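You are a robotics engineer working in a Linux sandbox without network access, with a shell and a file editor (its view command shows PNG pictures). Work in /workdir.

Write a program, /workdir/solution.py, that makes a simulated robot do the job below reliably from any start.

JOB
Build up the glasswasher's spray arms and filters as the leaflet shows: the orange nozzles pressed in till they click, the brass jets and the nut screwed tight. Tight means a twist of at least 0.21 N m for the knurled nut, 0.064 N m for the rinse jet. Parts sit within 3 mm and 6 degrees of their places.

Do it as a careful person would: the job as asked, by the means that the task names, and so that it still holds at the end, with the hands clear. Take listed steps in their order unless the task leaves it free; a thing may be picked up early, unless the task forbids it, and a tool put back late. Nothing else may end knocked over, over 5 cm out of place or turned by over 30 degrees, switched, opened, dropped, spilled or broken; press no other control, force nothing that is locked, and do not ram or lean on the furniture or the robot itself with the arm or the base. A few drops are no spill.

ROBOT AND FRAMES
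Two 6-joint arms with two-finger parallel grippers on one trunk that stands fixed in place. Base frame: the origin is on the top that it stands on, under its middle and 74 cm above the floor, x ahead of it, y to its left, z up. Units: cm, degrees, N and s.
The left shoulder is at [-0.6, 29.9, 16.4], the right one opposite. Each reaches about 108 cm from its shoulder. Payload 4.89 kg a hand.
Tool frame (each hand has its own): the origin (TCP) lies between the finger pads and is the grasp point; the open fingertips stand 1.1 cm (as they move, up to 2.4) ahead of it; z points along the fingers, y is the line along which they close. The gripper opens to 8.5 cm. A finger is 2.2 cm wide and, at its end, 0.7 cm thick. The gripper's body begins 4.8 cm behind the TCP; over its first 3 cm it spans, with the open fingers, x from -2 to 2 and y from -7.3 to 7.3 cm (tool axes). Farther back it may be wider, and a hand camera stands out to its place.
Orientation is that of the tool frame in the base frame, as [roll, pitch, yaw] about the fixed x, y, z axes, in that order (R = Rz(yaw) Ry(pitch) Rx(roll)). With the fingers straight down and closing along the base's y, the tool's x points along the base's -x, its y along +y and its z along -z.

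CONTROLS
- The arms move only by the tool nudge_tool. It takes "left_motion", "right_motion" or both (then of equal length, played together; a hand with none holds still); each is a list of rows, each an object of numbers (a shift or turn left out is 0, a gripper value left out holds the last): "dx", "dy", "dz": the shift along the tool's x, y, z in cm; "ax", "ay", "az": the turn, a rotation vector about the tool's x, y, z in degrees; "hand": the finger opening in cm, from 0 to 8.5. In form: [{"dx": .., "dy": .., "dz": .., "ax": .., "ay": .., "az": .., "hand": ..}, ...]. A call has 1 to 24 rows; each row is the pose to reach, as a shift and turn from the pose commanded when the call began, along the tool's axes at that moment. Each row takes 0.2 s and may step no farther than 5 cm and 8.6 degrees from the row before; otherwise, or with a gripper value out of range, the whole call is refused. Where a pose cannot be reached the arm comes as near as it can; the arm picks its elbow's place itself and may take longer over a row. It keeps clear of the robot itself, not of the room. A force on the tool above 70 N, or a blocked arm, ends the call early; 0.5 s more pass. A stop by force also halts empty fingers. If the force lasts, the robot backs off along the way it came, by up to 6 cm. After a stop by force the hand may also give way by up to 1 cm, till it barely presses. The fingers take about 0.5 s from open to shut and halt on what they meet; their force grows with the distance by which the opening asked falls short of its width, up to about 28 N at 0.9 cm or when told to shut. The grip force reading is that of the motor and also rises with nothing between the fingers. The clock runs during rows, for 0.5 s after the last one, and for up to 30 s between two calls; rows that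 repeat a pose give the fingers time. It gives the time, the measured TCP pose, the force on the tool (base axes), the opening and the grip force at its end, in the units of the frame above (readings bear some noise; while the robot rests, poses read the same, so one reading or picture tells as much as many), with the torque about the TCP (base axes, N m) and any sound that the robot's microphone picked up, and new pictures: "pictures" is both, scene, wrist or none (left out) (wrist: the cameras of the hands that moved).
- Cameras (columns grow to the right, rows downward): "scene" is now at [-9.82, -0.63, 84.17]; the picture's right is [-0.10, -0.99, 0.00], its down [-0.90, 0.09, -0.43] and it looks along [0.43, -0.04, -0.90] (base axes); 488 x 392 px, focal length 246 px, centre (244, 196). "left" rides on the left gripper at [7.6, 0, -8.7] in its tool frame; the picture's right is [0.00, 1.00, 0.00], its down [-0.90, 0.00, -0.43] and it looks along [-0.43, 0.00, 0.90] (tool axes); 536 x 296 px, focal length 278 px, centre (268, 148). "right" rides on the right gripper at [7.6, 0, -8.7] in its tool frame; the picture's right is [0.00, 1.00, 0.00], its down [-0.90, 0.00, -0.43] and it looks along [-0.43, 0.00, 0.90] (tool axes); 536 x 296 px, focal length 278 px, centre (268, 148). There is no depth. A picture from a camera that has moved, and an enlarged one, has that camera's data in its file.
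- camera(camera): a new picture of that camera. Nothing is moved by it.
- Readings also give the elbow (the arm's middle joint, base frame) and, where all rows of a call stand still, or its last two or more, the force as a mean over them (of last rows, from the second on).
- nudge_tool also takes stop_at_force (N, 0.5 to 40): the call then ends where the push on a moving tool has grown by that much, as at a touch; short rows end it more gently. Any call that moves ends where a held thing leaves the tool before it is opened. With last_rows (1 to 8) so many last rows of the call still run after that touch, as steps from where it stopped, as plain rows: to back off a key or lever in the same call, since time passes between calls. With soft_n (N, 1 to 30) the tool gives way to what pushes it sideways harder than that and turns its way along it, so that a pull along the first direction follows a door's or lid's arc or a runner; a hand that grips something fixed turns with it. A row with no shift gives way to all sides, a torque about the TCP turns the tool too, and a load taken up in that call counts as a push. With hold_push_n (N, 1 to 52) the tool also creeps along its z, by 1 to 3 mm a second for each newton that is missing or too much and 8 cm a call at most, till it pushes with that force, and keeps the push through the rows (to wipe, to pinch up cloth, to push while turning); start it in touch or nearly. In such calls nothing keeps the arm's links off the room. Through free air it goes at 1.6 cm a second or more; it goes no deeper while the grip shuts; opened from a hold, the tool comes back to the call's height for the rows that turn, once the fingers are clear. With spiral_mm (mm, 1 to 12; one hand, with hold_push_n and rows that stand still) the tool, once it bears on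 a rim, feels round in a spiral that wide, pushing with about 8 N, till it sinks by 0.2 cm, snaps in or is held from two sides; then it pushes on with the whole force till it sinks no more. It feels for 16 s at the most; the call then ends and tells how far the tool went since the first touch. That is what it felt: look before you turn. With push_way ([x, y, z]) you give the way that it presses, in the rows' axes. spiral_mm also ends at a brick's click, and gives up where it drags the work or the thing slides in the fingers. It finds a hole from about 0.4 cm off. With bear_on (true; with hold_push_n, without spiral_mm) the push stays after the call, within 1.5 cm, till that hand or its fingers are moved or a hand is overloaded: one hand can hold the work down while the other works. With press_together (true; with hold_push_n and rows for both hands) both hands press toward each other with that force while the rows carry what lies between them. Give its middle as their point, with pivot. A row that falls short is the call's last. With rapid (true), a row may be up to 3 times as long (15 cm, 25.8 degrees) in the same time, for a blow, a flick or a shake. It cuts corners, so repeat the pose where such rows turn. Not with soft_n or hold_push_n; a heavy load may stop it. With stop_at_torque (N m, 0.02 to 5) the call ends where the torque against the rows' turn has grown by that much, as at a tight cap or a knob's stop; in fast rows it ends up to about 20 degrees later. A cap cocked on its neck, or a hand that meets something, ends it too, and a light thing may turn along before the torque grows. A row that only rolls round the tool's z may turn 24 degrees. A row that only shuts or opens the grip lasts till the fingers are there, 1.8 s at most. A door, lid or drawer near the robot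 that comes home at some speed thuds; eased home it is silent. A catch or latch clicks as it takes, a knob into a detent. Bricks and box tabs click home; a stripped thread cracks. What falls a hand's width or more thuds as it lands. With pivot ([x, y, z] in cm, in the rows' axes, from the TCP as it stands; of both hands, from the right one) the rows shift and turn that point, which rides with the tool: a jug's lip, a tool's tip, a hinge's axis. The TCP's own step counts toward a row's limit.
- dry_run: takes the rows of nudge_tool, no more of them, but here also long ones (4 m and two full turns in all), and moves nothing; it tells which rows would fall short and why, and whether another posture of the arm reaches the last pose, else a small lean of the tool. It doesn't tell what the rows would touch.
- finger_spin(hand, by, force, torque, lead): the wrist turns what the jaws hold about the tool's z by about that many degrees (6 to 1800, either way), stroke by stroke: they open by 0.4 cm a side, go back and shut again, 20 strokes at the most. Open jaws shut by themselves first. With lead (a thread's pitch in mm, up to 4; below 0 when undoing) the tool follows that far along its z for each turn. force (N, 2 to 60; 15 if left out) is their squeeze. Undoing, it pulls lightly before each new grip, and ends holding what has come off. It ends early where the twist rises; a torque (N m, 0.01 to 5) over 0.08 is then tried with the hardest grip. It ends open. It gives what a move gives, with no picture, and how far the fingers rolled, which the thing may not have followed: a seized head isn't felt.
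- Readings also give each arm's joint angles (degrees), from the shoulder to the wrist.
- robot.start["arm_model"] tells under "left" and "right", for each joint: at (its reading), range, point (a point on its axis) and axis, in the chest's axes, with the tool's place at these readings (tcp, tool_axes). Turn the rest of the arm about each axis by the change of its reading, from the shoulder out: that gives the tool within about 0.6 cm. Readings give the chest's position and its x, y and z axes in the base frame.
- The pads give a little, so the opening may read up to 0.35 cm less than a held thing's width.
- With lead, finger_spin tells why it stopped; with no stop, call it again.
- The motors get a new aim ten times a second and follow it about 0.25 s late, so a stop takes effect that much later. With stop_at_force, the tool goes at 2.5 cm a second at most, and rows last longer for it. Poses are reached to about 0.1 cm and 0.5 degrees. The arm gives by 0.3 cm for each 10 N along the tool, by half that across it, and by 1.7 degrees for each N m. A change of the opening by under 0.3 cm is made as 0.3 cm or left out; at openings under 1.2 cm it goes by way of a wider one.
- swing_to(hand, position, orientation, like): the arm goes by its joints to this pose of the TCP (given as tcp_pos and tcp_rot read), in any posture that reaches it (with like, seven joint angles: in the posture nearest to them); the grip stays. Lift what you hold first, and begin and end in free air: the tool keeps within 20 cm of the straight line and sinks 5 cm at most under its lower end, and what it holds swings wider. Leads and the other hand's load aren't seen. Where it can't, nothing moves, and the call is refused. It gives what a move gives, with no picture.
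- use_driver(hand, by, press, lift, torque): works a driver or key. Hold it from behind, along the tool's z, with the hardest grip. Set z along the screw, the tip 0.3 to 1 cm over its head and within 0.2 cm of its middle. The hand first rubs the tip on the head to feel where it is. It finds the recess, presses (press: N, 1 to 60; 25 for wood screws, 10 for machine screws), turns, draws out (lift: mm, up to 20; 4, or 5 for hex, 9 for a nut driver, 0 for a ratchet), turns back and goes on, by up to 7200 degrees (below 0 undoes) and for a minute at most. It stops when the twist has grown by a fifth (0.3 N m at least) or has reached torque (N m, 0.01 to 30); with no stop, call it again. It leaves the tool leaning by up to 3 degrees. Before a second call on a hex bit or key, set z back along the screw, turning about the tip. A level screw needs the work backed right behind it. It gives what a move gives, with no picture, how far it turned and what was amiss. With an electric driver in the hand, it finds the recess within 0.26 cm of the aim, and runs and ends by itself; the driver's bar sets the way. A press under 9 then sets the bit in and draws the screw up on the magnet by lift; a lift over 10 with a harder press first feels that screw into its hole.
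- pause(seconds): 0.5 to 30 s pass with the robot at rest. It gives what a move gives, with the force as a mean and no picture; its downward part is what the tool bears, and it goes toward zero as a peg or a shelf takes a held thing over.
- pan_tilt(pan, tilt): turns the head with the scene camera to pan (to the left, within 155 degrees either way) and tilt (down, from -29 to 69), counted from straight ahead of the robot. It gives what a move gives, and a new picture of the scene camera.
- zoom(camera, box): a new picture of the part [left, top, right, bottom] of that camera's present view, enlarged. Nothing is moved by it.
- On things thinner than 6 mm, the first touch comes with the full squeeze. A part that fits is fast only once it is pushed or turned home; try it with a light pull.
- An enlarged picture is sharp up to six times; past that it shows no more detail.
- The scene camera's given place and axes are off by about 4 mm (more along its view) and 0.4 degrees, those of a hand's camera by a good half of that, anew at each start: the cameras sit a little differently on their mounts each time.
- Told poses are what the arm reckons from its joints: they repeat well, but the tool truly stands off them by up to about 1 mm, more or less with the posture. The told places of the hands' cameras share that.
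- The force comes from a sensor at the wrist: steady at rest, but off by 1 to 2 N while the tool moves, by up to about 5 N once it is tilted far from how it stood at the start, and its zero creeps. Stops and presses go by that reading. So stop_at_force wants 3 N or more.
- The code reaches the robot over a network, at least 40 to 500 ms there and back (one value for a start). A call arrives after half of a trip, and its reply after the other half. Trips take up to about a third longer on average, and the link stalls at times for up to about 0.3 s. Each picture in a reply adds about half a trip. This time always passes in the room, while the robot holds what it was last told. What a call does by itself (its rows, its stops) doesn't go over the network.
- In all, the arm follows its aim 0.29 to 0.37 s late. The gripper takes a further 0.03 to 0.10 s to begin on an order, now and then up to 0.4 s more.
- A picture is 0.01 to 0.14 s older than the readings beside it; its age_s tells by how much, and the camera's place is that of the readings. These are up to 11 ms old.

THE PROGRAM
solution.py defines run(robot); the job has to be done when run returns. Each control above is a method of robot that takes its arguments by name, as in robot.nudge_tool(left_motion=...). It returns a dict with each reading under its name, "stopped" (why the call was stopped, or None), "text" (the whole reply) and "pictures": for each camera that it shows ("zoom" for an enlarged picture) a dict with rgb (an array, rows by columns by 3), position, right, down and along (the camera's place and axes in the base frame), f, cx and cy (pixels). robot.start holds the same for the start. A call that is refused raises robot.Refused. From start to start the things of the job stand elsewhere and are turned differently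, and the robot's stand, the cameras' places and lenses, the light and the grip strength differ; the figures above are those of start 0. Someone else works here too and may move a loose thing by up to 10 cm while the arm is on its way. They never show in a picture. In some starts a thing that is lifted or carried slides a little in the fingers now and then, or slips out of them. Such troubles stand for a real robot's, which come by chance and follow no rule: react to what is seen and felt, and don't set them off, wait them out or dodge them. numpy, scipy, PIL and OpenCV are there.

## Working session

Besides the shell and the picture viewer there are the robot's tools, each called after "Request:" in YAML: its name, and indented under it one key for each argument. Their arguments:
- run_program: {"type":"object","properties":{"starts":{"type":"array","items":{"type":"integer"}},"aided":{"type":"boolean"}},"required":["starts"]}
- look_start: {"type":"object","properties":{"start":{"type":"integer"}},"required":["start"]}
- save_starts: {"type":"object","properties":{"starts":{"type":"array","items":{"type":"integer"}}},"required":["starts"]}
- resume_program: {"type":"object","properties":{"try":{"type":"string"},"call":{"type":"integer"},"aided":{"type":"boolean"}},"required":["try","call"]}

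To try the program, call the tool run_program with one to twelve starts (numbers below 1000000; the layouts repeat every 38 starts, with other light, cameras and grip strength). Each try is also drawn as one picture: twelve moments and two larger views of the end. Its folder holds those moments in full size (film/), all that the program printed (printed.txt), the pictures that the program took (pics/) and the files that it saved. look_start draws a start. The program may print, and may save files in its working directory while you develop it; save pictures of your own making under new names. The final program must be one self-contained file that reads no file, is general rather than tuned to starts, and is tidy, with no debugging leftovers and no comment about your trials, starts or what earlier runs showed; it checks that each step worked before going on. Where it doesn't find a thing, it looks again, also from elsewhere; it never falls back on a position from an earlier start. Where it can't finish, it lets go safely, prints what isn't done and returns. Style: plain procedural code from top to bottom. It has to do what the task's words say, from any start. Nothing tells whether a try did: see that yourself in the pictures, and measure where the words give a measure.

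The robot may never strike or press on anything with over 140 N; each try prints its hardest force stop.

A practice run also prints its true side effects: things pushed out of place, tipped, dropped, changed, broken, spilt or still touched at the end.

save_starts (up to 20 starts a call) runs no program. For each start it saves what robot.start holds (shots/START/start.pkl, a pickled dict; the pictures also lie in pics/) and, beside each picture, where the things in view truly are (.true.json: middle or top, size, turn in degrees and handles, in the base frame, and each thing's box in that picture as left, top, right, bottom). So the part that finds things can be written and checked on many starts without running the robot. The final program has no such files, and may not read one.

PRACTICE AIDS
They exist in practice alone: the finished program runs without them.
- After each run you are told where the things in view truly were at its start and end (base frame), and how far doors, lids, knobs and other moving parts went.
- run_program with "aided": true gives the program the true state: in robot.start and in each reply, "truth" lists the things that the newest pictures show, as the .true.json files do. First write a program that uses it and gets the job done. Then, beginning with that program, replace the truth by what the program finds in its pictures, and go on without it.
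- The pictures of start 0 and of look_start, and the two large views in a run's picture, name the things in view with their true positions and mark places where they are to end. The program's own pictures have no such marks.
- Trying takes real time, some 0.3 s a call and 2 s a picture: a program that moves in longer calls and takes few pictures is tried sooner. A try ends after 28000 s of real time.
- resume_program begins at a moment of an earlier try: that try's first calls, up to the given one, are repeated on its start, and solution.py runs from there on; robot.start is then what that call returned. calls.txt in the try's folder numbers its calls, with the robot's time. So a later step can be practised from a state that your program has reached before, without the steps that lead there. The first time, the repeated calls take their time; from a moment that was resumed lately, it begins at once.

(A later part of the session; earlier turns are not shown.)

```bash
cd /workdir; sed -n 1,330p dev/p7_job.py
```

```text
# ---------------------------------------------------------------- looking closely

def reseat():
    for name in SEATS:
        if name in SEATED:
            WORLD[name] = dict(kind=PARTS[name], pose=seat_of(name) @ SEATED[name])


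def over_its_place(name, pose, within):
    return SEATS[name][0] in ("plate", *SEATED) and length((pose - seat_of(name))[:2, 3]) < within


def calibrate_hand(robot, hand):
    """Find how a hand's camera sits on its mount, from the plate seen all round; gives the plate's pose."""
    point, views = carry(WORLD["plate"]["pose"], (0, 0, 7)), []
    for yaw, tilt in ((-150, 0), (-90, 10), (-30, -25), (0, 15), (30, 0), (90, -10), (150, 0)):
        tool = looking_at(point, yaw + 10 * unrest("plate"), tilt, 26)
        if clearance(hand, tool, hand_balls(8.5), obstacles(hand)) > 1:
            travel(robot, hand, tool)
            views.append(close_up(robot, hand, point, 12))
    if len(views) < 3:
        raise Setback("there is no room to look at the plate")
    plate = dict(kind="plate", pose=fit(views, "plate", WORLD["plate"]["pose"], [0.6, 0.6, 0, 0, 0, 1], 1.5)[0])
    calibrate(views, [(plate, [0.5, 0.5, 0.03, 0.03, 0.03, 1])])
    if fit(views, "plate", plate["pose"], [0.1, 0.1, 0, 0, 0, 0.1], 0)[1] < 0.4:
        raise Setback("the pictures of the plate don't agree")
    return plate["pose"]


def first_survey(robot):
    """Find the board, the leaflet and the plate, correct all three cameras on the plate, and find the parts."""
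    LENS.clear()
    view = overview(robot, RANDOM.uniform(-12, 12) if "plate" in TRIES else 0.0)
    SURVEYS[:] = [view]
    find_board(view)
    find_leaflet(view)
    find_plate(view)
    left, right = (calibrate_hand(robot, hand) for hand in SIDE)
    if length(left[:3, 3] - right[:3, 3]) > 0.5:
        raise Setback("the two hands don't agree on where the plate is")
    WORLD["plate"]["pose"] = left @ from_twist(to_twist(inverse(left) @ right) / 2)
    calibrate([view], [(WORLD["plate"], [0.01] * 6), (WORLD["board"], [1, 1, 0.03, 0.03, 0.03, 1])])
    find_leaflet(view)
    assign(view, list(PARTS))


def survey_again(robot):
    """Find the plate and the loose parts anew, but for one just measured; hidden ones are taken to have stayed."""
    view = overview(robot)
    SURVEYS[1:] = [view]
    pose, match = best_fit([view], "plate", WORLD["plate"]["pose"], [0.4, 0.4, 0, 0, 0, 1], 1.0, solids_of(SEATED))
    log("survey plate", rd(to_twist(inverse(WORLD["plate"]["pose"]) @ pose)), rd(match))  #D
    if match < 0.5:
        find_plate(view)
    elif length(pose[:3, 3] - WORLD["plate"]["pose"][:3, 3]) > 0.3:
        WORLD["plate"]["pose"] = pose
    reseat()
    loose = [name for name in PARTS if name not in SEATED and not WORLD.get(name, {}).pop("measured", False)]
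    before = [WORLD[name] for name in loose if name in WORLD]
    before = [thing for thing in before if credit(view, thing["kind"], place_of(thing)[None])[0]]
    view["expected"] = KDTree(np.vstack([changes(view, SURVEYS[0]), *map(place_of, before)])[:, :2])
    if loose:
        assign(view, loose)
    for thing in before:
        missing = [name for name in loose if name not in WORLD and PARTS[name] == thing["kind"]]
        if missing and all(length(place_of(thing) - place_of(WORLD[name])) > 1.3 for name in PARTS if name in WORLD):
            WORLD[missing[0]] = thing
    log("survey", {n: rd(place_of(WORLD[n]), 1) + [rd(WORLD[n].get("match", 0))] if n in WORLD else None for n in loose})  #D


def search(robot, name):
    """Take a known part of the same kind, or else look for it in odd poses, and then with the hands' cameras."""
    for other in PARTS:
        if PARTS[other] == PARTS[name] and other in WORLD and other not in SEATED:
            WORLD[name] = WORLD.pop(other)
            return
    REFUTED.clear()
    for pose in hunches(SURVEYS[-1], name)[:6]:
        WORLD[name] = dict(kind=PARTS[name], pose=pose)
        log("hunch")  #D
        if confirmed(robot, name):
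            return
    points = np.array([(x, y, floor_at((x, y, 0))) for x in range(-2, 59, 14) for y in range(-45, 46, 15)], float)
    for point in sorted(points, key=lambda one: length(one - WORLD["plate"]["pose"][:3, 3])):
        try:
            views = list(look_round(robot, point, 11, 27))
        except Setback:
            continue
        for view in views:
            assign(view, [name], (point, 11))
            if name in WORLD and confirmed(robot, name):
                return
    raise Setback("the %s is nowhere to be seen" % PARTS[name])


def confirmed(robot, name):
    """Whether a close look finds a part where it is taken to be; if not, that place is forgotten."""
    try:
        locate(robot, name)
    except Setback:
        del WORLD[name]
    return name in WORLD


def locate(robot, name, hand=None):
    """Measure a loose part from two sides, if possible with this hand."""
    kind, point = PARTS[name], place_of(WORLD[name])
    views = list(look_round(robot, point, size_of(kind) + 1.2, 18 + size_of(kind) / 2, name, hand))
    if not views:
        raise Setback("there is no room to look at the %s" % kind)
    pose, match = measure(views, name)
    if not over_its_place(name, pose, 0.5):
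        match *= elbow_room(kind, pose, [other for other in (*SEATED, *ARMS) if other in WORLD and other != name])
    log("located", name, rd(carry(pose, middle_of(kind))), rd(lean_of(pose)), rd(match))  #D
    if match < 0.7: keep("loc_%04d" % READ["clock"], dict(views=views, name=name, world=WORLD, lens=LENS))  #D
    WORLD[name]["measured"] = match > 0.7
    if match < (0.55 if kind in HUES else 0.65):
        REFUTED.append((kind, point))
        raise Setback("the %s is not where it was" % kind)
    WORLD[name]["pose"] = pose
    for other in set(PARTS) & set(WORLD) - {name, *SEATED}:
        if PARTS[other] == kind and length(place_of(WORLD[other]) - place_of(WORLD[name])) < 1.1:
            del WORLD[other]


def look_again(robot, hand, name):
    """A part's pose as the hand sees it from where it is, unless something stands before it."""
    thing = WORLD[name]
    kind, pose, point = thing["kind"], thing["pose"], place_of(thing)
    thing["measured"] = False
    view, blockers = close_up(robot, hand, point, size_of(kind) + 0.8), neighbours(name, point)
    if len(seen_edges(view, kind, pose, blockers)[0]) < 0.45 * len(seen_edges(view, kind, pose)[0]):
        log("again hidden")  #D
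        return pose
    spread = on_the_level(pose, 0.2, 1.0 if "holes" in SHAPES[kind] else 3.0)
    pose, match = best_fit([view], kind, pose, spread + np.r_[[0.02] * 3, 0.3, 0.3, 0], 0.5, blockers)
    log("again", rd(to_twist(inverse(thing["pose"]) @ pose)), rd(match))  #D
    if match < 0.5:
        raise Setback("the %s has moved" % kind)
    return pose


def check_hold(robot, hand):
    """Measure how the held part sits in the fingers; tells whether it was plainly seen."""
    name, in_hand = HELD[hand]
    kind, pose = PARTS[name], tool_now(hand) @ in_hand
    view = close_up(robot, hand, carry(pose, middle_of(kind)), min(size_of(kind), 6.0) + 0.8)
    for slack in (1, 2.5):
        spread = [0.3 * slack, 0.12, 0.2 * slack, 1, 5 * slack, 0.5 * ("holes" in SHAPES[kind])]
        seen, match = best_fit([view], kind, pose, spread, 0.7 * slack)
        log("hold", rd(to_twist(inverse(pose) @ seen)), rd(match))  #D
        if match > 0.55:
            HELD[hand] = name, inverse(tool_now(hand)) @ seen
            return True
    return False


def refit(views, name, point, spread, reach):
    """Fit the plate, or a part on it, anew."""
    thing, blockers = WORLD[name], neighbours(name, point, 16)
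    for hand, (held, in_hand) in HELD.items():
        blockers += placed(SHAPES[PARTS[held]]["solids"], tool_now(hand) @ in_hand)
    pose, match = best_fit(views, thing["kind"], thing["pose"], spread, reach, blockers)
    log("refit", name, rd(carry(pose @ inverse(thing["pose"]), point) - point, 3), rd(to_twist(inverse(thing["pose"]) @ pose)[3:]), rd(match))  #D
    if match < 0.45:
        raise Setback("the %s is not where it was" % thing["kind"])
    thing["pose"] = pose
    if "holes" in SHAPES[thing["kind"]]:
        SEATED[name] = turn("z", heading((inverse(seat_of(name)) @ pose)[:3, 0]))


def check_seat(robot, hand, name):
    """Measure the thing that takes a part: first as a whole, then close round the part's place."""
    carrier, _, rim, _ = SEATS[name]
    mouth = (0, 0, rim + SHAPES[PARTS[name]]["low"])
    point = carry(seat_of(name), mouth)
    view = close_up(robot, hand, point, 12)
    refit([view], "plate", point, [0.4, 0.4, 0, 0, 0, 0.5], 1.0)
    reseat()
    loose = carrier != "plate"
    if loose:
        refit([view], carrier, point, [0.15, 0.15, 0.05, 0.5, 0.5, 1.5], 0.6)
    point = carry(seat_of(name), mouth)
    view = close_up(robot, hand, point, 3.2)
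    refit([view], carrier, point, [0.15, 0.15, 0.02 * loose, 0.1 * loose, 0.1 * loose, 0.1], 0.35)


def seen_in_place(robot, hand, name):
    """Whether the hand's camera shows a part where it is taken to sit."""
    kind, pose, point = PARTS[name], WORLD[name]["pose"], place_of(WORLD[name])
    view = close_up(robot, hand, point, min(size_of(kind), 6.0) + 1.0)
    spread = [0.15, 0.15, 0.05, 1, 1, 1.0 * ("holes" in SHAPES[kind])]
    seen, match = best_fit([view], kind, pose, spread, 0.4, neighbours(name, point))
    off = to_twist(inverse(pose) @ seen)
    log("in place?", name, rd(off), rd(match))  #D
    return match > 0.5 and length(off[:3]) < 0.4 and length(off[3:]) < 5


# ---------------------------------------------------------------- picking up and setting down

def close_on(robot, hand, tool, kind):
    """Feel the last bit of the way to a grip, and shut the fingers."""
    slide(robot, hand, tool @ shift(z=-2.5), 1.5)
    if feel_toward(robot, hand, tool, 5, 0.25) or length((tool_now(hand) - tool)[:3, 3]) > 0.35:
        log("  short by", rd(to_twist(inverse(tool) @ tool_now(hand))), READ[hand + "_wrist_force"])  #D
        BUMPED.append(tool)
        raise Setback("the fingers did not get round the %s" % kind)
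    set_fingers(robot, hand, 0)
    log("  shut", opening_now(hand))  #D
    if not grips_something(hand):
        BUMPED.append(tool)
        raise Setback("the fingers missed the %s" % kind)


def lift_clear(robot, hand):
    """Raise the held part straight up, off the spindle or out of a recess if it is there."""
    name, in_hand = HELD[hand]
    pose, rise = tool_now(hand) @ in_hand, 3.0
    if over_its_place(name, pose, 2.5):
        rise = max(rise, SEATS[name][3] + 2 - (pose - seat_of(name))[2, 3])
    if feel_toward(robot, hand, shift(z=rise) @ AIM[hand], 18, 0.45):
        let_go(robot, hand)
        raise Setback("the %s is held fast" % PARTS[name])


def pick_up(robot, name, move):
    hand = move["hand"]
    log("PLAN", name, hand, "final" if move["final"] else rd(move["goal"][:3, 3]), "lean", rd(lean_of(move["goal"]), 0), "slant", rd(180 - lean_of(move["pose"] @ move["grip"]), 0), rd(180 - lean_of(move["goal"] @ move["grip"]), 0), "spare", move["spare"], "cost", rd(move["cost"]), "width", rd(move["width"]))  #D
    set_fingers(robot, hand, move["width"] + move["spare"])
    travel(robot, hand, move["pose"] @ move["grip"] @ shift(z=-5))
    WORLD[name]["pose"] = look_again(robot, hand, name) @ inverse(WORLD[name]["pose"]) @ move["pose"]
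    close_on(robot, hand, WORLD[name]["pose"] @ move["grip"], PARTS[name])
    HELD[hand] = name, inverse(move["grip"])
    if move["out"].any():
        feel_toward(robot, hand, shift(*move["out"]) @ AIM[hand], 10, 0.2)
    lift_clear(robot, hand)


def let_go(robot, hand):
    name, in_hand = HELD.pop(hand)
    WORLD[name]["pose"] = tool_now(hand) @ in_hand
    set_fingers(robot, hand, opening_now(hand) + 0.7)
    slide(robot, hand, AIM[hand] @ shift(z=-5), 0.5)


def set_down(robot, hand, goal):
    travel(robot, hand, shift(z=3) @ goal @ inverse(HELD[hand][1]))
    planned = goal @ inverse(HELD[hand][1])
    if lean_of(goal) < 1:
        check_hold(robot, hand)
    tool = goal @ inverse(HELD[hand][1])
    if angle(tool[:3, 2], planned[:3, 2]) > 12:
        tool = planned
    slide(robot, hand, shift(z=2.5) @ tool, 0.8)
    if not feel_toward(robot, hand, shift(z=0.5) @ tool, 4, 0.2):
        feel_toward(robot, hand, shift(z=-0.5) @ tool, 3, 0.06)
    log("set down", rd(tool_now(hand)[2, 3] - tool[2, 3]))  #D
    let_go(robot, hand)


def make_room(robot, name):
    """Move the nearest loose part that can be gripped away from one that can't."""
    point = place_of(WORLD[name])
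    gaps = {other: distances(point[None], packed(solids_of([other])))[0]
            for other in PARTS if other in WORLD and other != name and other not in SEATED}
    for other in sorted(gaps, key=lambda one: gaps[one] + 2 * unrest(name)):
        if gaps[other] < 9:
            locate(robot, other)
            move = plan_move(other, False)
            if move:
                pick_up(robot, other, move)
                return set_down(robot, move["hand"], move["goal"])
    raise Setback("there is no room to grip the %s" % PARTS[name])


# ---------------------------------------------------------------- putting a part in its place

def beside(hand, name, tool):
    """A free pose near one over a part's place, from which the camera sees that place past the fingers."""
    balls, pack = carried_balls(hand, opening_now(hand)), obstacles(hand)
    level = turn("z", heading(tool[:3, 1]) - 90)
    offsets = [(2.5, y, 2.5) for y in (4.5, -4.5)] * ("holes" in SHAPES[PARTS[name]])
    offsets = offsets or [(size_of(PARTS[name]) / 2 + 0.5, y, z) for z in (2.5, 4, 6) for y in (0, 2, -2)]
    options = [shift(*carry(level, offset)) @ tool for offset in offsets]
    return max(options, key=lambda pose: min(1.0, clearance(hand, pose, balls, pack)) + unrest(name) / 4)


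def touch_down(robot, hand, name, tool, force):
    """Lower a held part till the push has grown by a force; gives how far it then is over its place."""
    rim = SEATS[name][2]
    for low, step in ((rim + 0.3, 0.2), (rim - 0.6, 0.06), (0.3, 0.25), (-0.8, 0.06)):
        drop = AIM[hand][2, 3] - tool[2, 3] - low
        if drop > 0.15 and feel_toward(robot, hand, shift(z=-drop) @ AIM[hand], force, step):
            break
    log("  at", rd(tool_now(hand)[:3, 3] - tool[:3, 3], 3), READ[hand + "_wrist_force"])  #D
    return tool_now(hand)[2, 3] - tool[2, 3]


def drop_in(robot, hand, name, tool):
    """Lower a loosely fitting part into its place, feeling round where it sticks; tells whether it got there."""
    height, felt_round = np.inf, False
    for _ in range(8):
        before, height = height, touch_down(robot, hand, name, tool, 6)
        if height < 0.25:
            return height > -0.6
        if before - height < 0.1:
            if felt_round:
                break
            felt_round = True
            send(robot, hand, [AIM[hand]] * 2, hold_push_n=8, spiral_mm=3, push_way=(-AIM[hand][2, :3]).tolist())
    return False


def work_in(robot, hand, name, tool):
    """Work a nozzle into its hole with small turns, and only then press it hard; tells whether it went in."""
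    start, in_hand, snaps, rest = AIM[hand], HELD[hand][1], len(HEARD), READ[hand + "_wrist_force"][2]
    inside = 0.6 - 0.035 * abs(SEATS[name][1][0, 3])  # the arm rocks, the more the farther out it is pressed
    trail = []  #D
    for depth in np.arange(0.3, 2.6, 0.15):
        turns = [in_hand @ turn("z", degrees) @ inverse(in_hand) for degrees in (6, 12, 6, 0, -6, -12, -6, 0, 0, 0)]
        send(robot, hand, [shift(z=-depth) @ start @ one for one in turns])
        height, push = tool_now(hand)[2, 3] - tool[2, 3], READ[hand + "_wrist_force"][2] - rest
        trail.append("%.2f:%.0f" % (height, push))  #D
        if len(HEARD) > snaps or push > (24 if height < inside else 7):
            break
    log("  worked", *trail, "snap" * (len(HEARD) > snaps))  #D
    slide(robot, hand, shift(z=0.1) @ tool_now(hand))
    return len(HEARD) > snaps or -0.3 < height < inside
```

```bash
cd /workdir; sed -n 330,640p dev/p7_job.py
```

```text
    return len(HEARD) > snaps or -0.3 < height < inside


def start_thread(robot, hand, name, tool):
    """Set a screwed part on its thread, if need be with a turn back and forth; a light pull tells whether it took."""
    in_hand = HELD[hand][1]
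    for wiggle in ((), (0, 6, 12, 18, 12, 6, 0, -6, -12, -18, -18)):
        height = touch_down(robot, hand, name, tool, 3)
        if height > PROUD[PARTS[name]] + 0.25:
            break
        if wiggle:
            send(robot, hand, [shift(z=-0.13) @ AIM[hand] @ in_hand @ turn("z", a) @ inverse(in_hand) for a in wiggle])
            log("  wiggled", rd(tool_now(hand)[2, 3] - tool[2, 3]), READ[hand + "_wrist_force"])  #D
        stopped = feel_toward(robot, hand, shift(z=0.6) @ AIM[hand], 4, 0.06)
        log("  thread taken", stopped, len(wiggle), rd(tool_now(hand)[2, 3] - tool[2, 3] - height), READ[hand + "_wrist_force"])  #D
        if stopped and tool_now(hand)[2, 3] - tool[2, 3] < height + 0.25:
            return True
    return False


def insert(robot, hand, goal):
    """Bring the held part into its place; a nozzle is pressed in and a thread is started before it is let go."""
    name, snaps = HELD[hand][0], len(HEARD)
    kind, free, spin = PARTS[name], SEATS[name][3], inverse(seat_of(name)) @ goal
    put_in = start_thread if kind in THREADS else work_in if kind in PROUD else drop_in
    for attempt in range(6):
        travel(robot, hand, beside(hand, name, shift(z=free) @ seat_of(name) @ spin @ inverse(HELD[hand][1])))
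        if not check_hold(robot, hand):
            raise Setback("the %s is askew in the fingers" % kind)
        check_seat(robot, hand, name)
        aside = carry(turn("z", 137 * attempt), (0.04 * min(attempt, 3), 0, 0))
        tool = shift(*aside) @ seat_of(name) @ spin @ inverse(HELD[hand][1])
        if clearance(hand, shift(z=0.3) @ tool, hand_balls(opening_now(hand)), obstacles(hand)) < -0.1:
            raise Setback("the %s has slid too far in the fingers" % kind)
        slide(robot, hand, shift(z=free + 2) @ tool, 1.5)
        slide(robot, hand, shift(z=free + 0.8) @ tool, 1.0)
        send(robot, hand, line(AIM[hand], shift(z=free + 0.3) @ tool, 0.2) + [shift(z=free + 0.3) @ tool])
        if kind in PROUD:
            line_up(robot, hand, AIM[hand], carry(HELD[hand][1], (0, 0, SHAPES[kind]["low"])))
        if put_in(robot, hand, name, tool):
            break
        lift_clear(robot, hand)
    else:
        raise Setback("the %s won't go in" % kind)
    SEATED[name] = shift(z=0 if kind == "wash nozzle" and len(HEARD) > snaps else PROUD.get(kind, 0))
    let_go(robot, hand)
    reseat()
    if not seen_in_place(robot, hand, name):
        del SEATED[name]
        raise Setback("the %s is not seen in its place" % kind)


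def press_till_snap(robot, hand):
    """Press down in small steps till a snap is heard or the push is firm; tells whether it snapped."""
    start, snaps, rest = AIM[hand], len(HEARD), READ[hand + "_wrist_force"][2]
    for depth in np.arange(0.3, 1.9, 0.15):
        send(robot, hand, [shift(z=-depth) @ start] * 2)
        if len(HEARD) > snaps or READ[hand + "_wrist_force"][2] - rest > 24:
            break
    log("  pressed", rd(depth), rd(tool_now(hand)[:3, 3] - start[:3, 3]), READ[hand + "_wrist_force"], len(HEARD) - snaps)  #D
    slide(robot, hand, shift(z=0.1) @ tool_now(hand))
    return len(HEARD) > snaps


# ---------------------------------------------------------------- making parts fast

def come_over(robot, name, tips, width, sweep_=0):
    """Bring the better placed hand over a point for its fingertips, with room to turn; gives the hand and its goal."""
    options = []
    for hand, yaw in itertools.product(SIDE, range(0, 360, 15 if "tubes" in SHAPES[PARTS[name]] else 180)):
        tool, pack = tips @ downward(yaw) @ shift(z=-fingertip(width)), obstacles(hand, without=[name])
        cost = awkwardness(hand, tool, width, 1.6, (), pack) + unrest(name) + length((tool - AIM[hand])[:3, 3]) / 50
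        if cost < np.inf:
            turned = [tool @ turn("z", a) for a in np.linspace(-sweep_, sweep_, 9)]
            cost += sum(clearance(hand, pose, hand_balls(width + 1.6), pack) < 0.03 for pose in turned)
            options.append((cost, hand, tool))
    if not options:
        raise Setback("there is no room over the %s" % PARTS[name])
    _, hand, tool = min(options, key=lambda option: option[0])
    set_fingers(robot, hand, width + 1.6)
    travel(robot, hand, tool @ shift(z=-5))
    return hand, tool


def press_home(robot, name):
    """Press on a nozzle with shut fingertips till it snaps in or is felt to be home."""
    hand, tool = come_over(robot, name, seat_of(name) @ shift(z=SHAPES[PARTS[name]]["high"]), 0)
    tool = shift(*(look_again(robot, hand, name) - WORLD[name]["pose"])[:2, 3]) @ tool
    set_fingers(robot, hand, 0)
    slide(robot, hand, shift(z=1.5) @ tool, 1.5)
    touched = feel_toward(robot, hand, shift(z=-0.6) @ tool, 4, 0.08)
    home = touched and (press_till_snap(robot, hand) or tool_now(hand)[2, 3] - tool[2, 3] < 0.15)
    log("  press home", touched, home, rd(tool_now(hand)[2, 3] - tool[2, 3]))  #D
    slide(robot, hand, shift(z=5) @ tool, 1.0)
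    if not home:
        raise Setback("a nozzle did not click in")
    SEATED[name] = shift()


def twist_held(robot, hand, twist):
    """Grip what lies between the fingers and turn it by degrees, up to a twist; gives the twist that it held."""
    start, width, rest = AIM[hand], opening_now(hand), READ[hand + "_wrist_torque"][2]
    set_fingers(robot, hand, 0)
    for degrees in np.arange(1.0, 24, 1.0):
        send(robot, hand, [start @ turn("z", degrees)] * 3)
        reached = READ[hand + "_wrist_torque"][2] - rest
        if reached >= twist:
            break
    log("  twist", degrees, rd(reached), "rest", rest)  #D
    set_fingers(robot, hand, width)
    return reached


def screw_home(robot, name):
    """Screw a started part in till the twist rises, and check its depth and that it is tight."""
    kind, half_width, lowest = PARTS[name], GRIPS[PARTS[name]][0], GRIPS[PARTS[name]][3]
    hand, tool = come_over(robot, name, seat_of(name) @ shift(z=lowest), 2 * half_width, 100)
    tool = shift(*(look_again(robot, hand, name) - WORLD[name]["pose"])[:2, 3]) @ tool
    height = SEATED[name][2, 3]
    slide(robot, hand, shift(z=height + 2) @ tool, 1.5)
    if feel_toward(robot, hand, shift(z=height) @ tool, 5, 0.25):
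        raise Setback("the fingers met something on the way to the %s" % kind)
    down = height == 0
    for _ in range(7):
        twist = twist_held(robot, hand, THREADS[kind][1]) if down else 0.0
        if twist >= THREADS[kind][1]:
            print("%s: tight at %.2f N m" % (name, twist))
            SEATED[name] = shift()
            return slide(robot, hand, AIM[hand] @ shift(z=-5), 1.0)
        turns = np.clip(height / PITCH + 1, 1, 5)
        reply = note(robot.finger_spin(hand=hand, by=float(360 * turns), lead=10 * PITCH, torque=THREADS[kind][0]))
        resync(hand)
        height = AIM[hand][2, 3] - tool[2, 3]
        log("  spun", rd(AIM[hand][:3, 3] - tool[:3, 3]), rd(joints_now(hand)[5]), READ[hand + "_wrist_force"])  #D
        SEATED[name], down = shift(z=max(0, height)), reply["stopped"] and height < 0.6 * PROUD[kind]
        if height < 0:
            slide(robot, hand, shift(z=-height) @ AIM[hand])
    raise Setback("the %s did not come tight" % kind)


def straighten(robot, name):
    """Pinch an arm near its end, so that it turns within its play to where the leaflet shows it."""
    end = max((8.15, -8.15), key=lambda x: -carry(seat_of(name), (x, 0, 0))[0])
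    width = 2 * GRIPS[PARTS[name]][0]
    hand, tool = come_over(robot, name, seat_of(name) @ shift(end, 0, 0.3), width)
    close_on(robot, hand, tool, PARTS[name])
    set_fingers(robot, hand, width + 1.6)
    slide(robot, hand, AIM[hand] @ shift(z=-5), 1.0)


# ---------------------------------------------------------------- the job

def height_in_place(name):
    """How far over its place a part sits, if it is in it; else None."""
    off = inverse(seat_of(name)) @ WORLD[name]["pose"]
    turned = "holes" in SHAPES[PARTS[name]] and abs(off[1, 0]) > 0.1
    if length(off[:2, 3]) < 0.4 and lean_of(off) < 5 and off[2, 3] < PROUD.get(PARTS[name], 0) + 0.25 and not turned:
        return max(0.01, off[2, 3]) if PARTS[name] in PROUD else 0.0
    return None


def bring(robot, name):
    """Make one move that brings a part nearer to its place."""
    if name not in WORLD:
        search(robot, name)
    move = plan_move(name, True)
    locate(robot, name, move and move["hand"])
    if height_in_place(name) is not None:
        SEATED[name] = shift(z=height_in_place(name))
        return reseat()
    move = plan_move(name, True)
    if not move:
        return make_room(robot, name)
    pick_up(robot, name, move)
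    (insert if move["final"] else set_down)(robot, move["hand"], move["goal"])


def fit_part(robot, name):
    for _ in range(6):
        if name not in SEATED:
            bring(robot, name)
    if name not in SEATED:
        raise Setback("the %s could not be brought to its place" % PARTS[name])
    if PARTS[name] in THREADS:
        screw_home(robot, name)
    elif SEATED[name][2, 3]:
        press_home(robot, name)
    reseat()
    DONE.add(name)
    checkpoint(name)  #D


def free_hands(robot):
    """After a setback, set down what is still held and draw both hands back."""
    for hand in SIDE:
        if hand in HELD and not grips_something(hand):
            name, in_hand = HELD.pop(hand)
            WORLD[name]["pose"] = AIM[hand] @ in_hand
            if not over_its_place(name, WORLD[name]["pose"], 2):
                del WORLD[name]
        if hand in HELD:
            name, in_hand = HELD[hand]
            lift_clear(robot, hand)
            pose = WORLD[name]["pose"]
            foot = np.r_[pose[:2, 3], carry(pose, part_balls(PARTS[name])[:, :3])[:, 2].min()]
            rest = shift(*-foot) @ pose if "tubes" in SHAPES[PARTS[name]] else np.eye(4)
            way = dict(grip=inverse(in_hand), width=opening_now(hand), rest=rest)
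            goal = best_release(hand, name, way, free_spots(name), {one: obstacles(one) for one in SIDE})[1]
            set_down(robot, hand, pose if goal is None else goal)
        elif AIM[hand][2, 3] < 25:
            if grips_something(hand):
                set_fingers(robot, hand, opening_now(hand) + 0.7)
            back = AIM[hand] @ shift(z=-4)
            feel_toward(robot, hand, back if joints_for(hand, back) is not None else shift(z=4) @ AIM[hand], 15, 0.45)


def recover(robot, name):
    """Free the hands and find everything anew; a part last had near its place is first looked for there."""
    free_hands(robot)
    near = name in WORLD and name in PARTS and name not in SEATED and over_its_place(name, WORLD[name]["pose"], 2)
    survey_again(robot)
    if near:
        elsewhere = WORLD.get(name)
        for height in (PROUD.get(PARTS[name], 0), SEATS[name][2]):
            WORLD[name] = dict(kind=PARTS[name], pose=seat_of(name) @ shift(z=height))
            if confirmed(robot, name):
                return
        if elsewhere:
            WORLD[name] = elsewhere


def persist(robot, name, step, *arguments):
    """Do a step, putting things in order and trying afresh after each setback; tells whether it was done."""
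    upset, deadline = False, READ["clock"] + 2400
    for _ in range(12):
        try:
            if upset:
                recover(robot, name) if "plate" in WORLD and name != "plate" else free_hands(robot)
                upset = False
            step(robot, *arguments)
            return True
        except (Setback, robot.Refused, LookupError, ValueError) as setback:
            print("%s: %s" % (name, setback))
            log("SETBACK", name, setback, "" if isinstance(setback, Setback) else __import__("traceback").format_exc())  #D
            TRIES[name], upset = TRIES.get(name, 0) + 1, True
        if READ["clock"] > deadline:
            break
    return False


def arms_askew(robot):
    """Measure the plate and both arms anew; gives the arms that stand turned from their places."""
    point = carry(WORLD["plate"]["pose"], (0, 0, 8))
    views = list(look_round(robot, point, 14, 28))
    refit(views, "plate", point, [0.4, 0.4, 0, 0, 0, 0.5], 1.0)
    reseat()
    for arm in ARMS:
        refit(views, arm, point, [0.15, 0.15, 0.05, 0.5, 0.5, 1.5], 0.6)
    reseat()
    log("arms", [rd(heading(SEATED[arm][:3, 0])) for arm in ARMS])  #D
    return [arm for arm in ARMS if abs(heading(SEATED[arm][:3, 0])) > 1.0]


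def review(robot):
    """Look over the finished work: set the arms straight, and note which parts are not seen in their places."""
    for _ in range(3):
        askew = arms_askew(robot)
        if not askew:
            break
        for arm in askew:
            straighten(robot, arm)
    screw_home(robot, "knurled nut")
    unseen = [name for name in PARTS if name not in COVERED]
    for view in look_round(robot, carry(WORLD["plate"]["pose"], (0, 0, 8)), 14, 28):
        unseen = [name for name in unseen if not seen_in_place(robot, view["camera"], name)]
    for name in unseen:
        views = look_round(robot, place_of(WORLD[name]), 3, 22, name)
        if not any(seen_in_place(robot, view["camera"], name) for view in views):
            del SEATED[name]
            DONE.remove(name)


def begin(robot):
    note(robot.start)
    for hand in SIDE:
        FIRST[hand] = as_view(robot.start["pictures"][hand], hand)
        AIM[hand], ASKED[hand] = tool_now(hand), opening_now(hand)


def raise_hands(robot):
    for hand in SIDE:
        slide(robot, hand, shift(z=max(0, 45 - AIM[hand][2, 3])) @ AIM[hand])


def finish(robot):
    free_hands(robot)
    for hand in SIDE:
        park(robot, hand)


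COVERED = ("bearing ring", "spacer sleeve", "thrust washer")
ORDER = (["overflow pipe", "filter cup", "fine sieve", "bearing ring", "wash arm"]
         + ["wash nozzle %d" % i for i in range(1, 7)] + ["spacer sleeve", "rinse arm", "thrust washer", "knurled nut"]
         + ["rinse jet %d" % i for i in range(1, 5)])
```

```bash
cd /workdir; cat dev/p1_model.py
```

```text
"""Build up the glasswasher's spray arms and filters as the leaflet shows.

The head camera finds the parts and the hand cameras measure them, both by fitting
edge models. Every move is planned clear of what was found. Units: cm, degrees, N.
Poses are 4 x 4 matrices; a part's z axis points up when it is in its place.
"""
import itertools
import re

import cv2
import numpy as np
from scipy import ndimage
from scipy.optimize import linear_sum_assignment
from scipy.spatial import KDTree
from scipy.spatial.transform import Rotation

RANDOM = np.random.default_rng(0)
READ = {}      # the latest readings
HEARD = []     # the snaps and clicks so far
AIM = {}       # hand -> the pose last commanded
AIM_WEIGHT = dict(left=1, right=1)  # on how many readings that pose rests
ASKED = {}     # hand -> the opening last commanded
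LENS = {}      # camera -> correction of its told pose
FIRST = {}     # hand -> its camera's first picture
SURVEYS = []   # the first and the latest picture of the table from the head
WORLD = {}     # name -> {"kind", "pose"} of all that has been found
HELD = {}      # hand -> (name, pose in the tool's frame)
SEATED = {}    # name -> pose, relative to its place, of a part that has been put there
DONE = set()   # the names of the parts that are home and fast
TRIES = {}     # name -> setbacks so far
REFUTED = []   # (kind, point) where a close look did not find that kind
BUMPED = []    # the tool's poses that the fingers could not get to, or at which they missed


# ---------------------------------------------------------------- poses

def shift(x=0.0, y=0.0, z=0.0):
    pose = np.eye(4)
    pose[:3, 3] = x, y, z
    return pose


def turn(axis, degrees):
    i, j = {"x": (1, 2), "y": (2, 0), "z": (0, 1)}[axis]
    c, s = np.cos(np.radians(degrees)), np.sin(np.radians(degrees))
    pose = np.eye(4)
    pose[i, i], pose[i, j], pose[j, i], pose[j, j] = c, -s, s, c
    return pose


def from_twist(twist):
    """The pose of a shift and a rotation vector."""
    pose = shift(*twist[:3])
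    pose[:3, :3] = Rotation.from_rotvec(twist[3:], degrees=True).as_matrix()
    return pose


def to_twist(pose):
    return np.r_[pose[:3, 3], Rotation.from_matrix(pose[:3, :3]).as_rotvec(degrees=True)]


def inverse(pose):
    result = np.eye(4)
    result[:3, :3] = pose[:3, :3].T
    result[:3, 3] = -pose[:3, 3] @ pose[:3, :3]
    return result


def carry(pose, points):
    return np.asarray(points, float) @ pose[:3, :3].T + pose[:3, 3]


def length(vectors):
    return np.linalg.norm(vectors, axis=-1)


def angle(a, b):
    return np.degrees(np.arccos(np.clip(a @ b / length(a) / length(b), -1, 1)))


def heading(vector):
    return np.degrees(np.arctan2(vector[1], vector[0]))


def downward(yaw=0.0, tilt=0.0):
    """Fingers down; a tilt above zero leans the gripper's body toward its camera's side."""
    return turn("z", yaw) @ turn("y", 180 - tilt)


# ---------------------------------------------------------------- shapes

def box(low, high, pose=np.eye(4)):
    """A solid is (pose, half sizes, ring radius); a box has a ring radius below zero."""
    low, high = np.array(low, float), np.array(high, float)
    return pose @ shift(*(low + high) / 2), (high - low) / 2, -1.0


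def tube(outer, inner, low, high, x=0.0, y=0.0, pose=np.eye(4)):
    inner = inner or -outer
    half = np.array([(outer - inner) / 2, 1e3, (high - low) / 2])
    return pose @ shift(x, y, (low + high) / 2), half, (outer + inner) / 2


def placed(solids, pose):
    return [(pose @ own, half, ring) for own, half, ring in solids]


def packed(solids):
    poses, halves, rings = (np.array(column) for column in zip(*solids))
    return np.linalg.inv(poses)[:, :3].astype("f4"), halves.astype("f4"), rings.astype("f4")


def distances(points, pack):
    """Signed distance from each point to the nearest solid."""
    inverses, halves, rings = pack
    local = inverses[:, :, :3] @ points.T.astype("f4") + inverses[:, :, 3:]
    round_ = rings >= 0
    local[round_, 0] = np.hypot(local[round_, 0], local[round_, 1]) - rings[round_, None]
    over = np.abs(local) - halves[:, :, None]
    return (np.sqrt((np.maximum(over, 0) ** 2).sum(1)) + np.minimum(over.max(1), 0)).min(0)


def sweep(profile, x=0.0, y=0.0, core=(0.0, 0.0), pose=np.eye(4)):
    """A profile of (radius, height), led round a point or round a rectangle of half sizes core.

    It runs upward on outer walls; its two ends only give the slopes of the outermost faces.
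    """
    return np.array(profile, float), np.array(core, float), pose @ shift(x, y)


def hole_profile(radius, top):
    return [(radius + 1, top), (radius, top), (radius, top - 1)]


def round_shape(profile, tubes):
    """A turned part, from its visible profile and its tubes (outer, inner, low, high)."""
    tubes = np.array(tubes, float)
    return dict(sweeps=[sweep(profile)], solids=[tube(*one) for one in tubes], tubes=tubes,
                radius=tubes[:, 0].max(), low=tubes[:, 2].min(), high=tubes[:, 3].max())


def ring_shape(outer, inner, height, c=0.05, d=0.1):
    loop = [(inner + d, 0), (outer - c, 0), (outer, c), (outer, height - c), (outer - c, height),
            (inner + d, height), (inner, height - d), (inner, d)]
    return round_shape(loop + loop[:2], [(outer, inner, 0, height)])


def plug_shape(head, c, peg, depth, d, dot):
    profile = [(0, -depth), (peg - d, -depth), (peg, d - depth), (peg, 0), (head, 0), (head, 1.4 - c),
               (head - c, 1.4), (0, 1.4)]
    shape = round_shape(profile, [(head, 0, 0, 1.4), (peg, 0, -depth, 0)])
    shape["sweeps"].append(sweep([(0.5, 1.4), (dot, 1.4), (0, 1.4)]))
    return shape


def arm_shape(half_width, thick, hub, hub_half, corner, holes, bore):
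    sweeps = [sweep([(0, 0), (1.0, 0), (1.0, thick), (0, thick)], core=(11.0, half_width - 1.0)),
              sweep([(corner, thick - 1), (corner, hub), (0, hub)], core=(hub_half - corner, half_width - corner)),
              sweep(hole_profile(0.02, hub), core=(0.78, 0.78))]
    sweeps += [sweep(hole_profile(bore, thick), x, pose=face) for x in holes
               for face in (shift(), shift(z=thick) @ turn("x", 180))]
    solids = [box((-12, -half_width, 0), (12, half_width, thick)),
              box((-hub_half, -half_width, 0), (hub_half, half_width, hub))]
    return dict(sweeps=sweeps, solids=solids, radius=half_width, low=0.0, high=hub, holes=holes, thick=thick)


BOARD_TOP, PLATE_TOP, HUB_TOP, SQUARE_TOP, THREAD_TOP = 1.2, 3.4, 5.4, 13.0, 15.4
CUP_SEAT, PIPE_SEAT = (-5.2, 9.5), (-6.6, -11.5)
SOCKETS = ([(-10.7, 12.0 - 4.8 * i) for i in range(6)]
           + [(x, y) for x in (-10.0, -4.5) for y in (-19.0, -24.5)])
TRAY = box((-15, 38, -3), (14, 70, 3))     # beside the board, with tarts on it
LEAFLET_FACE = shift(-9.65) @ turn("y", 27)

SHAPES = {
    "board": dict(
        sweeps=[sweep([(0, 0.15), (0.1, 0.15), (0.1, BOARD_TOP - 0.2), (0, BOARD_TOP - 0.2)], core=(13.9, 35.9))],
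        solids=[box((-14, -36, 0), (14, 36, BOARD_TOP)), tube(0.8, 0, 0, 2.8, 9.0, -17.8)]
        + [tube(0.9, 0, 0, 2.2, x, y) for x, y in SOCKETS]),
    "leaflet": dict(
        sweeps=[sweep([(0.1, -0.3), (0.1, 0), (0, 0)], -14.85, core=(14.75, 20.9),
                      pose=LEAFLET_FACE @ turn("y", 90) @ turn("x", 180))],
        solids=[box((0, -21, -3), (9, 21, 29.7), LEAFLET_FACE), box((3, -21, -3), (10, 21, 24))]),
    "plate": dict(
        sweeps=[sweep([(1.5, 0), (1.5, PLATE_TOP - 0.05), (0, PLATE_TOP)], core=(7.5, 12.5)),
                sweep(hole_profile(2.49, PLATE_TOP - 0.02), *CUP_SEAT),
                sweep(hole_profile(1.27, PLATE_TOP - 0.02), *PIPE_SEAT),
                sweep([(3, PLATE_TOP), (2.39, PLATE_TOP), (2.39, HUB_TOP - 0.15), (2.24, HUB_TOP), (0, HUB_TOP)]),
                sweep([(1, HUB_TOP), (0.02, HUB_TOP), (0.02, SQUARE_TOP - 0.3), (-0.16, SQUARE_TOP),
                       (-0.5, SQUARE_TOP)], core=(0.76, 0.76)),
                sweep([(0.6, SQUARE_TOP), (0.38, SQUARE_TOP), (0.38, THREAD_TOP - 0.28), (0.27, THREAD_TOP),
                       (0, THREAD_TOP)])],
        solids=[box((-9, -14, 0), (9, 14, PLATE_TOP)), tube(2.4, 0, 0, HUB_TOP),
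                box((-0.75, -0.75, 0), (0.75, 0.75, SQUARE_TOP - 0.1)), tube(0.4, 0, 0, THREAD_TOP)]),
    "overflow pipe": ring_shape(1.2, 0.86, 9.0, 0.12, 0.01),
    "filter cup": round_shape([(0, 0), (2.15, 0), (2.4, 0.25), (2.4, 0.7), (2.4, 3.2), (2.4, 3.8), (2.19, 3.8),
                               (2.035, 3.65), (2.035, 1)], [(2.4, 2.035, 0, 3.8), (2.4, 0, 0, 0.3)]),
    "fine sieve": round_shape([(0, 0), (1.75, 0), (2.0, 0.25), (2.0, 0.6), (0.65, 0.6), (0.65, 4.05), (0.5, 4.2),
                               (0, 4.2)], [(2.0, 0, 0, 0.6), (0.65, 0, 0, 4.2)]),
    "bearing ring": ring_shape(2.1, 1.165, 1.0),
    "wash arm": arm_shape(1.5, 1.6, 2.4, 1.88, 0.6, (-10.7, -7.6, -4.5, 4.5, 7.6, 10.7), 0.5),
    "wash nozzle": plug_shape(0.8, 0.185, 0.5, 0.9, 0.13, 0.27),
    "spacer sleeve": ring_shape(1.645, 1.17, 2.2),
    "rinse arm": arm_shape(1.2, 1.4, 2.0, 1.7, 0.4, (-10.5, -5.8, 5.8, 10.5), 0.39),
    "thrust washer": ring_shape(1.4, 0.44, 1.0),
    "knurled nut": round_shape([(0, 0.63), (1.56, 0.63), (1.56, 1.82), (1.48, 1.9), (0.425, 1.9), (0.425, 1)],
                               [(1.56, 0.425, 0.63, 1.9), (1.1, 0.425, 0, 0.63)]),
    "rinse jet": plug_shape(0.87, 0.12, 0.38, 0.5, 0.1, 0.14),
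}


# ---------------------------------------------------------------- the robot's body

SIDE = {"left": -1, "right": 1}
OTHER = {"left": "right", "right": "left"}
JOINT_LOW = np.array([-165, -90, 8, -60, 10, -170])
JOINT_HIGH = np.array([165, 105, 158, 265, 165, 170])
PARKED = np.array([40.0, -35, 70, 35, 90, 40])
CAMERA = shift(7.6, 0, -8.7) @ turn("y", -25.5) @ turn("z", 90)
HEAD_STAND = [tube(5.05, 0, 0, 4.8), box((-3.3, -3.3, 0), (3.3, 3.3, 8.5)), box((-9, -2.6, 8.4), (7.7, 2.6, 10.6)),
              tube(3.7, 0, 8.4, 12.4, -8.5), tube(3.0, 0, 0, 80, pose=shift(0, 0, 10) @ turn("y", -11))]
TABLE = (-11, 64), (-51, 48)                  # where parts are looked for
ROOM = [box((-40, -90, -9), (90, 90, 0)),     # the table
        box((66, -90, 0), (90, 90, 120)),     # the window
        box((18, -90, 0), (90, -59, 120)),    # the shelf
        box((40, 48, 0), (90, 90, 30)),       # the next job's things
        *HEAD_STAND]


def arm_frames(hand, q):
    """Frames at the shoulder, the elbow, the first wrist joint and the tool."""
    side = SIDE[hand]
    shoulder = shift(6, -42 * side, 16.4) @ turn("z", side * q[0]) @ turn("y", q[1])
    elbow = shoulder @ shift(z=42.5) @ turn("y", q[2])
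    wrist = elbow @ shift(z=39.2) @ turn("y", -q[3])
    tool = (wrist @ shift(10, 13.4 * side) @ turn("x", side * (90 - q[4])) @ turn("y", 180)
            @ turn("z", side * q[5]) @ shift(z=24.2))
    return shoulder, elbow, wrist, tool


def joints_for(hand, tool):
    """The joint angles that reach a pose with the elbow up, or None."""
    side = SIDE[hand]
    wrist = carry(tool, (0, 0, -24.2)) - (6, -42 * side, 16.4)
    radius = length(wrist[:2])
    if radius < 16:
        return None
    swing = heading(wrist) - side * np.degrees(np.arcsin(13.4 / radius))
    m = turn("z", -swing) @ tool @ turn("y", 180)
    pitch, roll, spin = np.degrees([np.arctan2(m[0, 2], m[2, 2]), np.arcsin(np.clip(-m[1, 2], -1, 1)),
                                    np.arctan2(m[1, 0], m[1, 1])])
    x, _, z = carry(turn("z", -swing), wrist) - carry(turn("y", pitch), (10, 0, 0))
    bend = (x * x + z * z - 42.5 ** 2 - 39.2 ** 2) / (2 * 42.5 * 39.2)
    if abs(bend) > 1:
        return None
    elbow = np.degrees(np.arccos(bend))
    lift = np.degrees(np.arctan2(x, z) - np.arctan2(39.2 * np.sqrt(1 - bend ** 2), 42.5 + 39.2 * bend))
    q = np.array([side * swing, lift, elbow, lift + elbow - pitch, 90 - side * roll, -side * spin])
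    return q if (q > JOINT_LOW).all() and (q < JOINT_HIGH).all() else None


def joints_now(hand):
    return np.delete(READ[hand + "_joint angles"], 2)


def tool_now(hand):
    pose = shift(*READ[hand + "_tcp_pos"])
    pose[:3, :3] = Rotation.from_euler("xyz", READ[hand + "_tcp_rot"], degrees=True).as_matrix()
    return pose


def fingertip(opening):
    """How far the fingertips stand ahead of the TCP."""
    return np.sqrt(5.75 ** 2 - (opening / 2 - 0.55) ** 2) - 3.3


def finger_solids(opening):
    tip, half = fingertip(opening), opening / 2
    finger = [box((-1.1, half, tip - 0.6), (1.1, half + 0.7, tip)),
              box((-1.3, half, tip - 6), (1.3, half + 1.5, tip - 0.6))]
    return finger + placed(finger, turn("z", 180))


def hand_balls(opening):
    """Balls (x, y, z, radius with a margin) that cover the gripper, in the tool's frame."""
    tip, half = fingertip(opening), opening / 2
    balls = [(x, half + y, tip - z, 0.04) for x in (-1.1, -0.37, 0.37, 1.1)
             for y, z in ((0, 0), (0.7, 0), (0, 0.6), (1.05, 0.58), (1.35, 0.75), (1.35, 1.6), (0, 1.6),
                          (1.35, 2.5), (0, 2.7), (1.4, 3.6))]
    balls += [(0, half + 1.3, tip - 5.1, 2.0), (0, 5.0 + half / 5, -5.6, 2.2), (0, 4.8 + half / 5, -7.8, 2.2),
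              (0, (half + 6) / 2, -4.3, 2.0), (0, 1.1, -6.9, 2.2), (0, 2.8, -6.9, 2.2), (0, 1.8, -9.2, 2.7),
              (-4.1, 0.6, -9.8, 2.2), (-4.1, 0.6, -11.4, 2.2)]
    balls += [(x, -y, z, r) for x, y, z, r in balls]
    balls += [(7.9, 0, -10.3, 3.0), (5, 0, -12, 2.0), (0, 0, -12, 4.4), (0, 0, -15, 4.6), (0, 0, -18.5, 5.0),
              (0, 0, -22, 5.2), (0, 0, -26, 5.4)]
    return np.array(balls)


def forearm_balls(hand, q):
    side = SIDE[hand]
    _, elbow, wrist, _ = arm_frames(hand, q)
    centres = np.r_[carry(elbow, [(0, 0, z) for z in (40, 33, 27, 21, 14, 7, 0)]),
                    carry(wrist, [(0, 6.5 * side, 0), (-2, 13.4 * side, 0), (4, 13.4 * side, 0)])]
    return np.c_[centres, [7.6] + [5.6] * 9]


def upper_arm(hand, q, margin=0.0):
    """The solids of an upper arm, its shoulder and its base, grown by a margin."""
    side, shoulder = SIDE[hand], arm_frames(hand, q)[0]
    return [tube(5.4 + margin, 0, 0, 42.5, 0, 13.8 * side, shoulder),
            tube(6.2 + margin, 0, 0, 21 + margin, pose=shoulder @ turn("x", -90 * side)),
            tube(7.6 + 0.85 * margin, 0, 0, 23 + margin, 6, -42 * side)]


def moved_balls(pose, balls):
    return np.c_[carry(pose, balls[:, :3]), balls[:, 3]]


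def least_gap(balls, pack):
    return (distances(balls[:, :3], pack) - balls[:, 3]).min()


def part_balls(kind):
    shape = SHAPES[kind]
    if "holes" in shape:
        return np.array([(x, 0, 1.2, 1.8) for x in np.linspace(-11, 11, 12)])
    return np.array([(outer * np.cos(a), outer * np.sin(a), z, 0.0) for outer, _, low, high in shape["tubes"]
                     for a in np.arange(12) * np.pi / 6 for z in np.linspace(low, high, int(high - low) // 2 + 2)])


def obstacles(hand, without=(), idle=PARKED, margin=3.0):
    """All that this hand and its arm must keep clear of, with the other arm at the angles idle."""
    solids = list(ROOM)
    skipped = set(without) | {name for name, _ in HELD.values()}
    for name, thing in WORLD.items():
        if name not in skipped:
            solids += placed(SHAPES[thing["kind"]]["solids"], thing["pose"])
    if "board" in WORLD:
        solids += placed([TRAY], WORLD["board"]["pose"])
    _, elbow, _, tool = arm_frames(OTHER[hand], idle)
    solids += upper_arm(OTHER[hand], idle, margin)
    solids += [tube(6, 0, -6, 45, pose=elbow), tube(10, 0, -30, 2, pose=tool)]
    return packed(solids)


def clearance(hand, tool, balls, pack, q=None):
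    """The least gap round the gripper's balls and its arm at a pose; below zero where it won't do."""
    q = joints_for(hand, tool) if q is None else q
    if q is None:
        return -99.0
    gripper = moved_balls(tool, balls)
    return min(least_gap(np.r_[gripper, forearm_balls(hand, q)], pack),
               least_gap(gripper, packed(upper_arm(hand, q, 1.4))))
```

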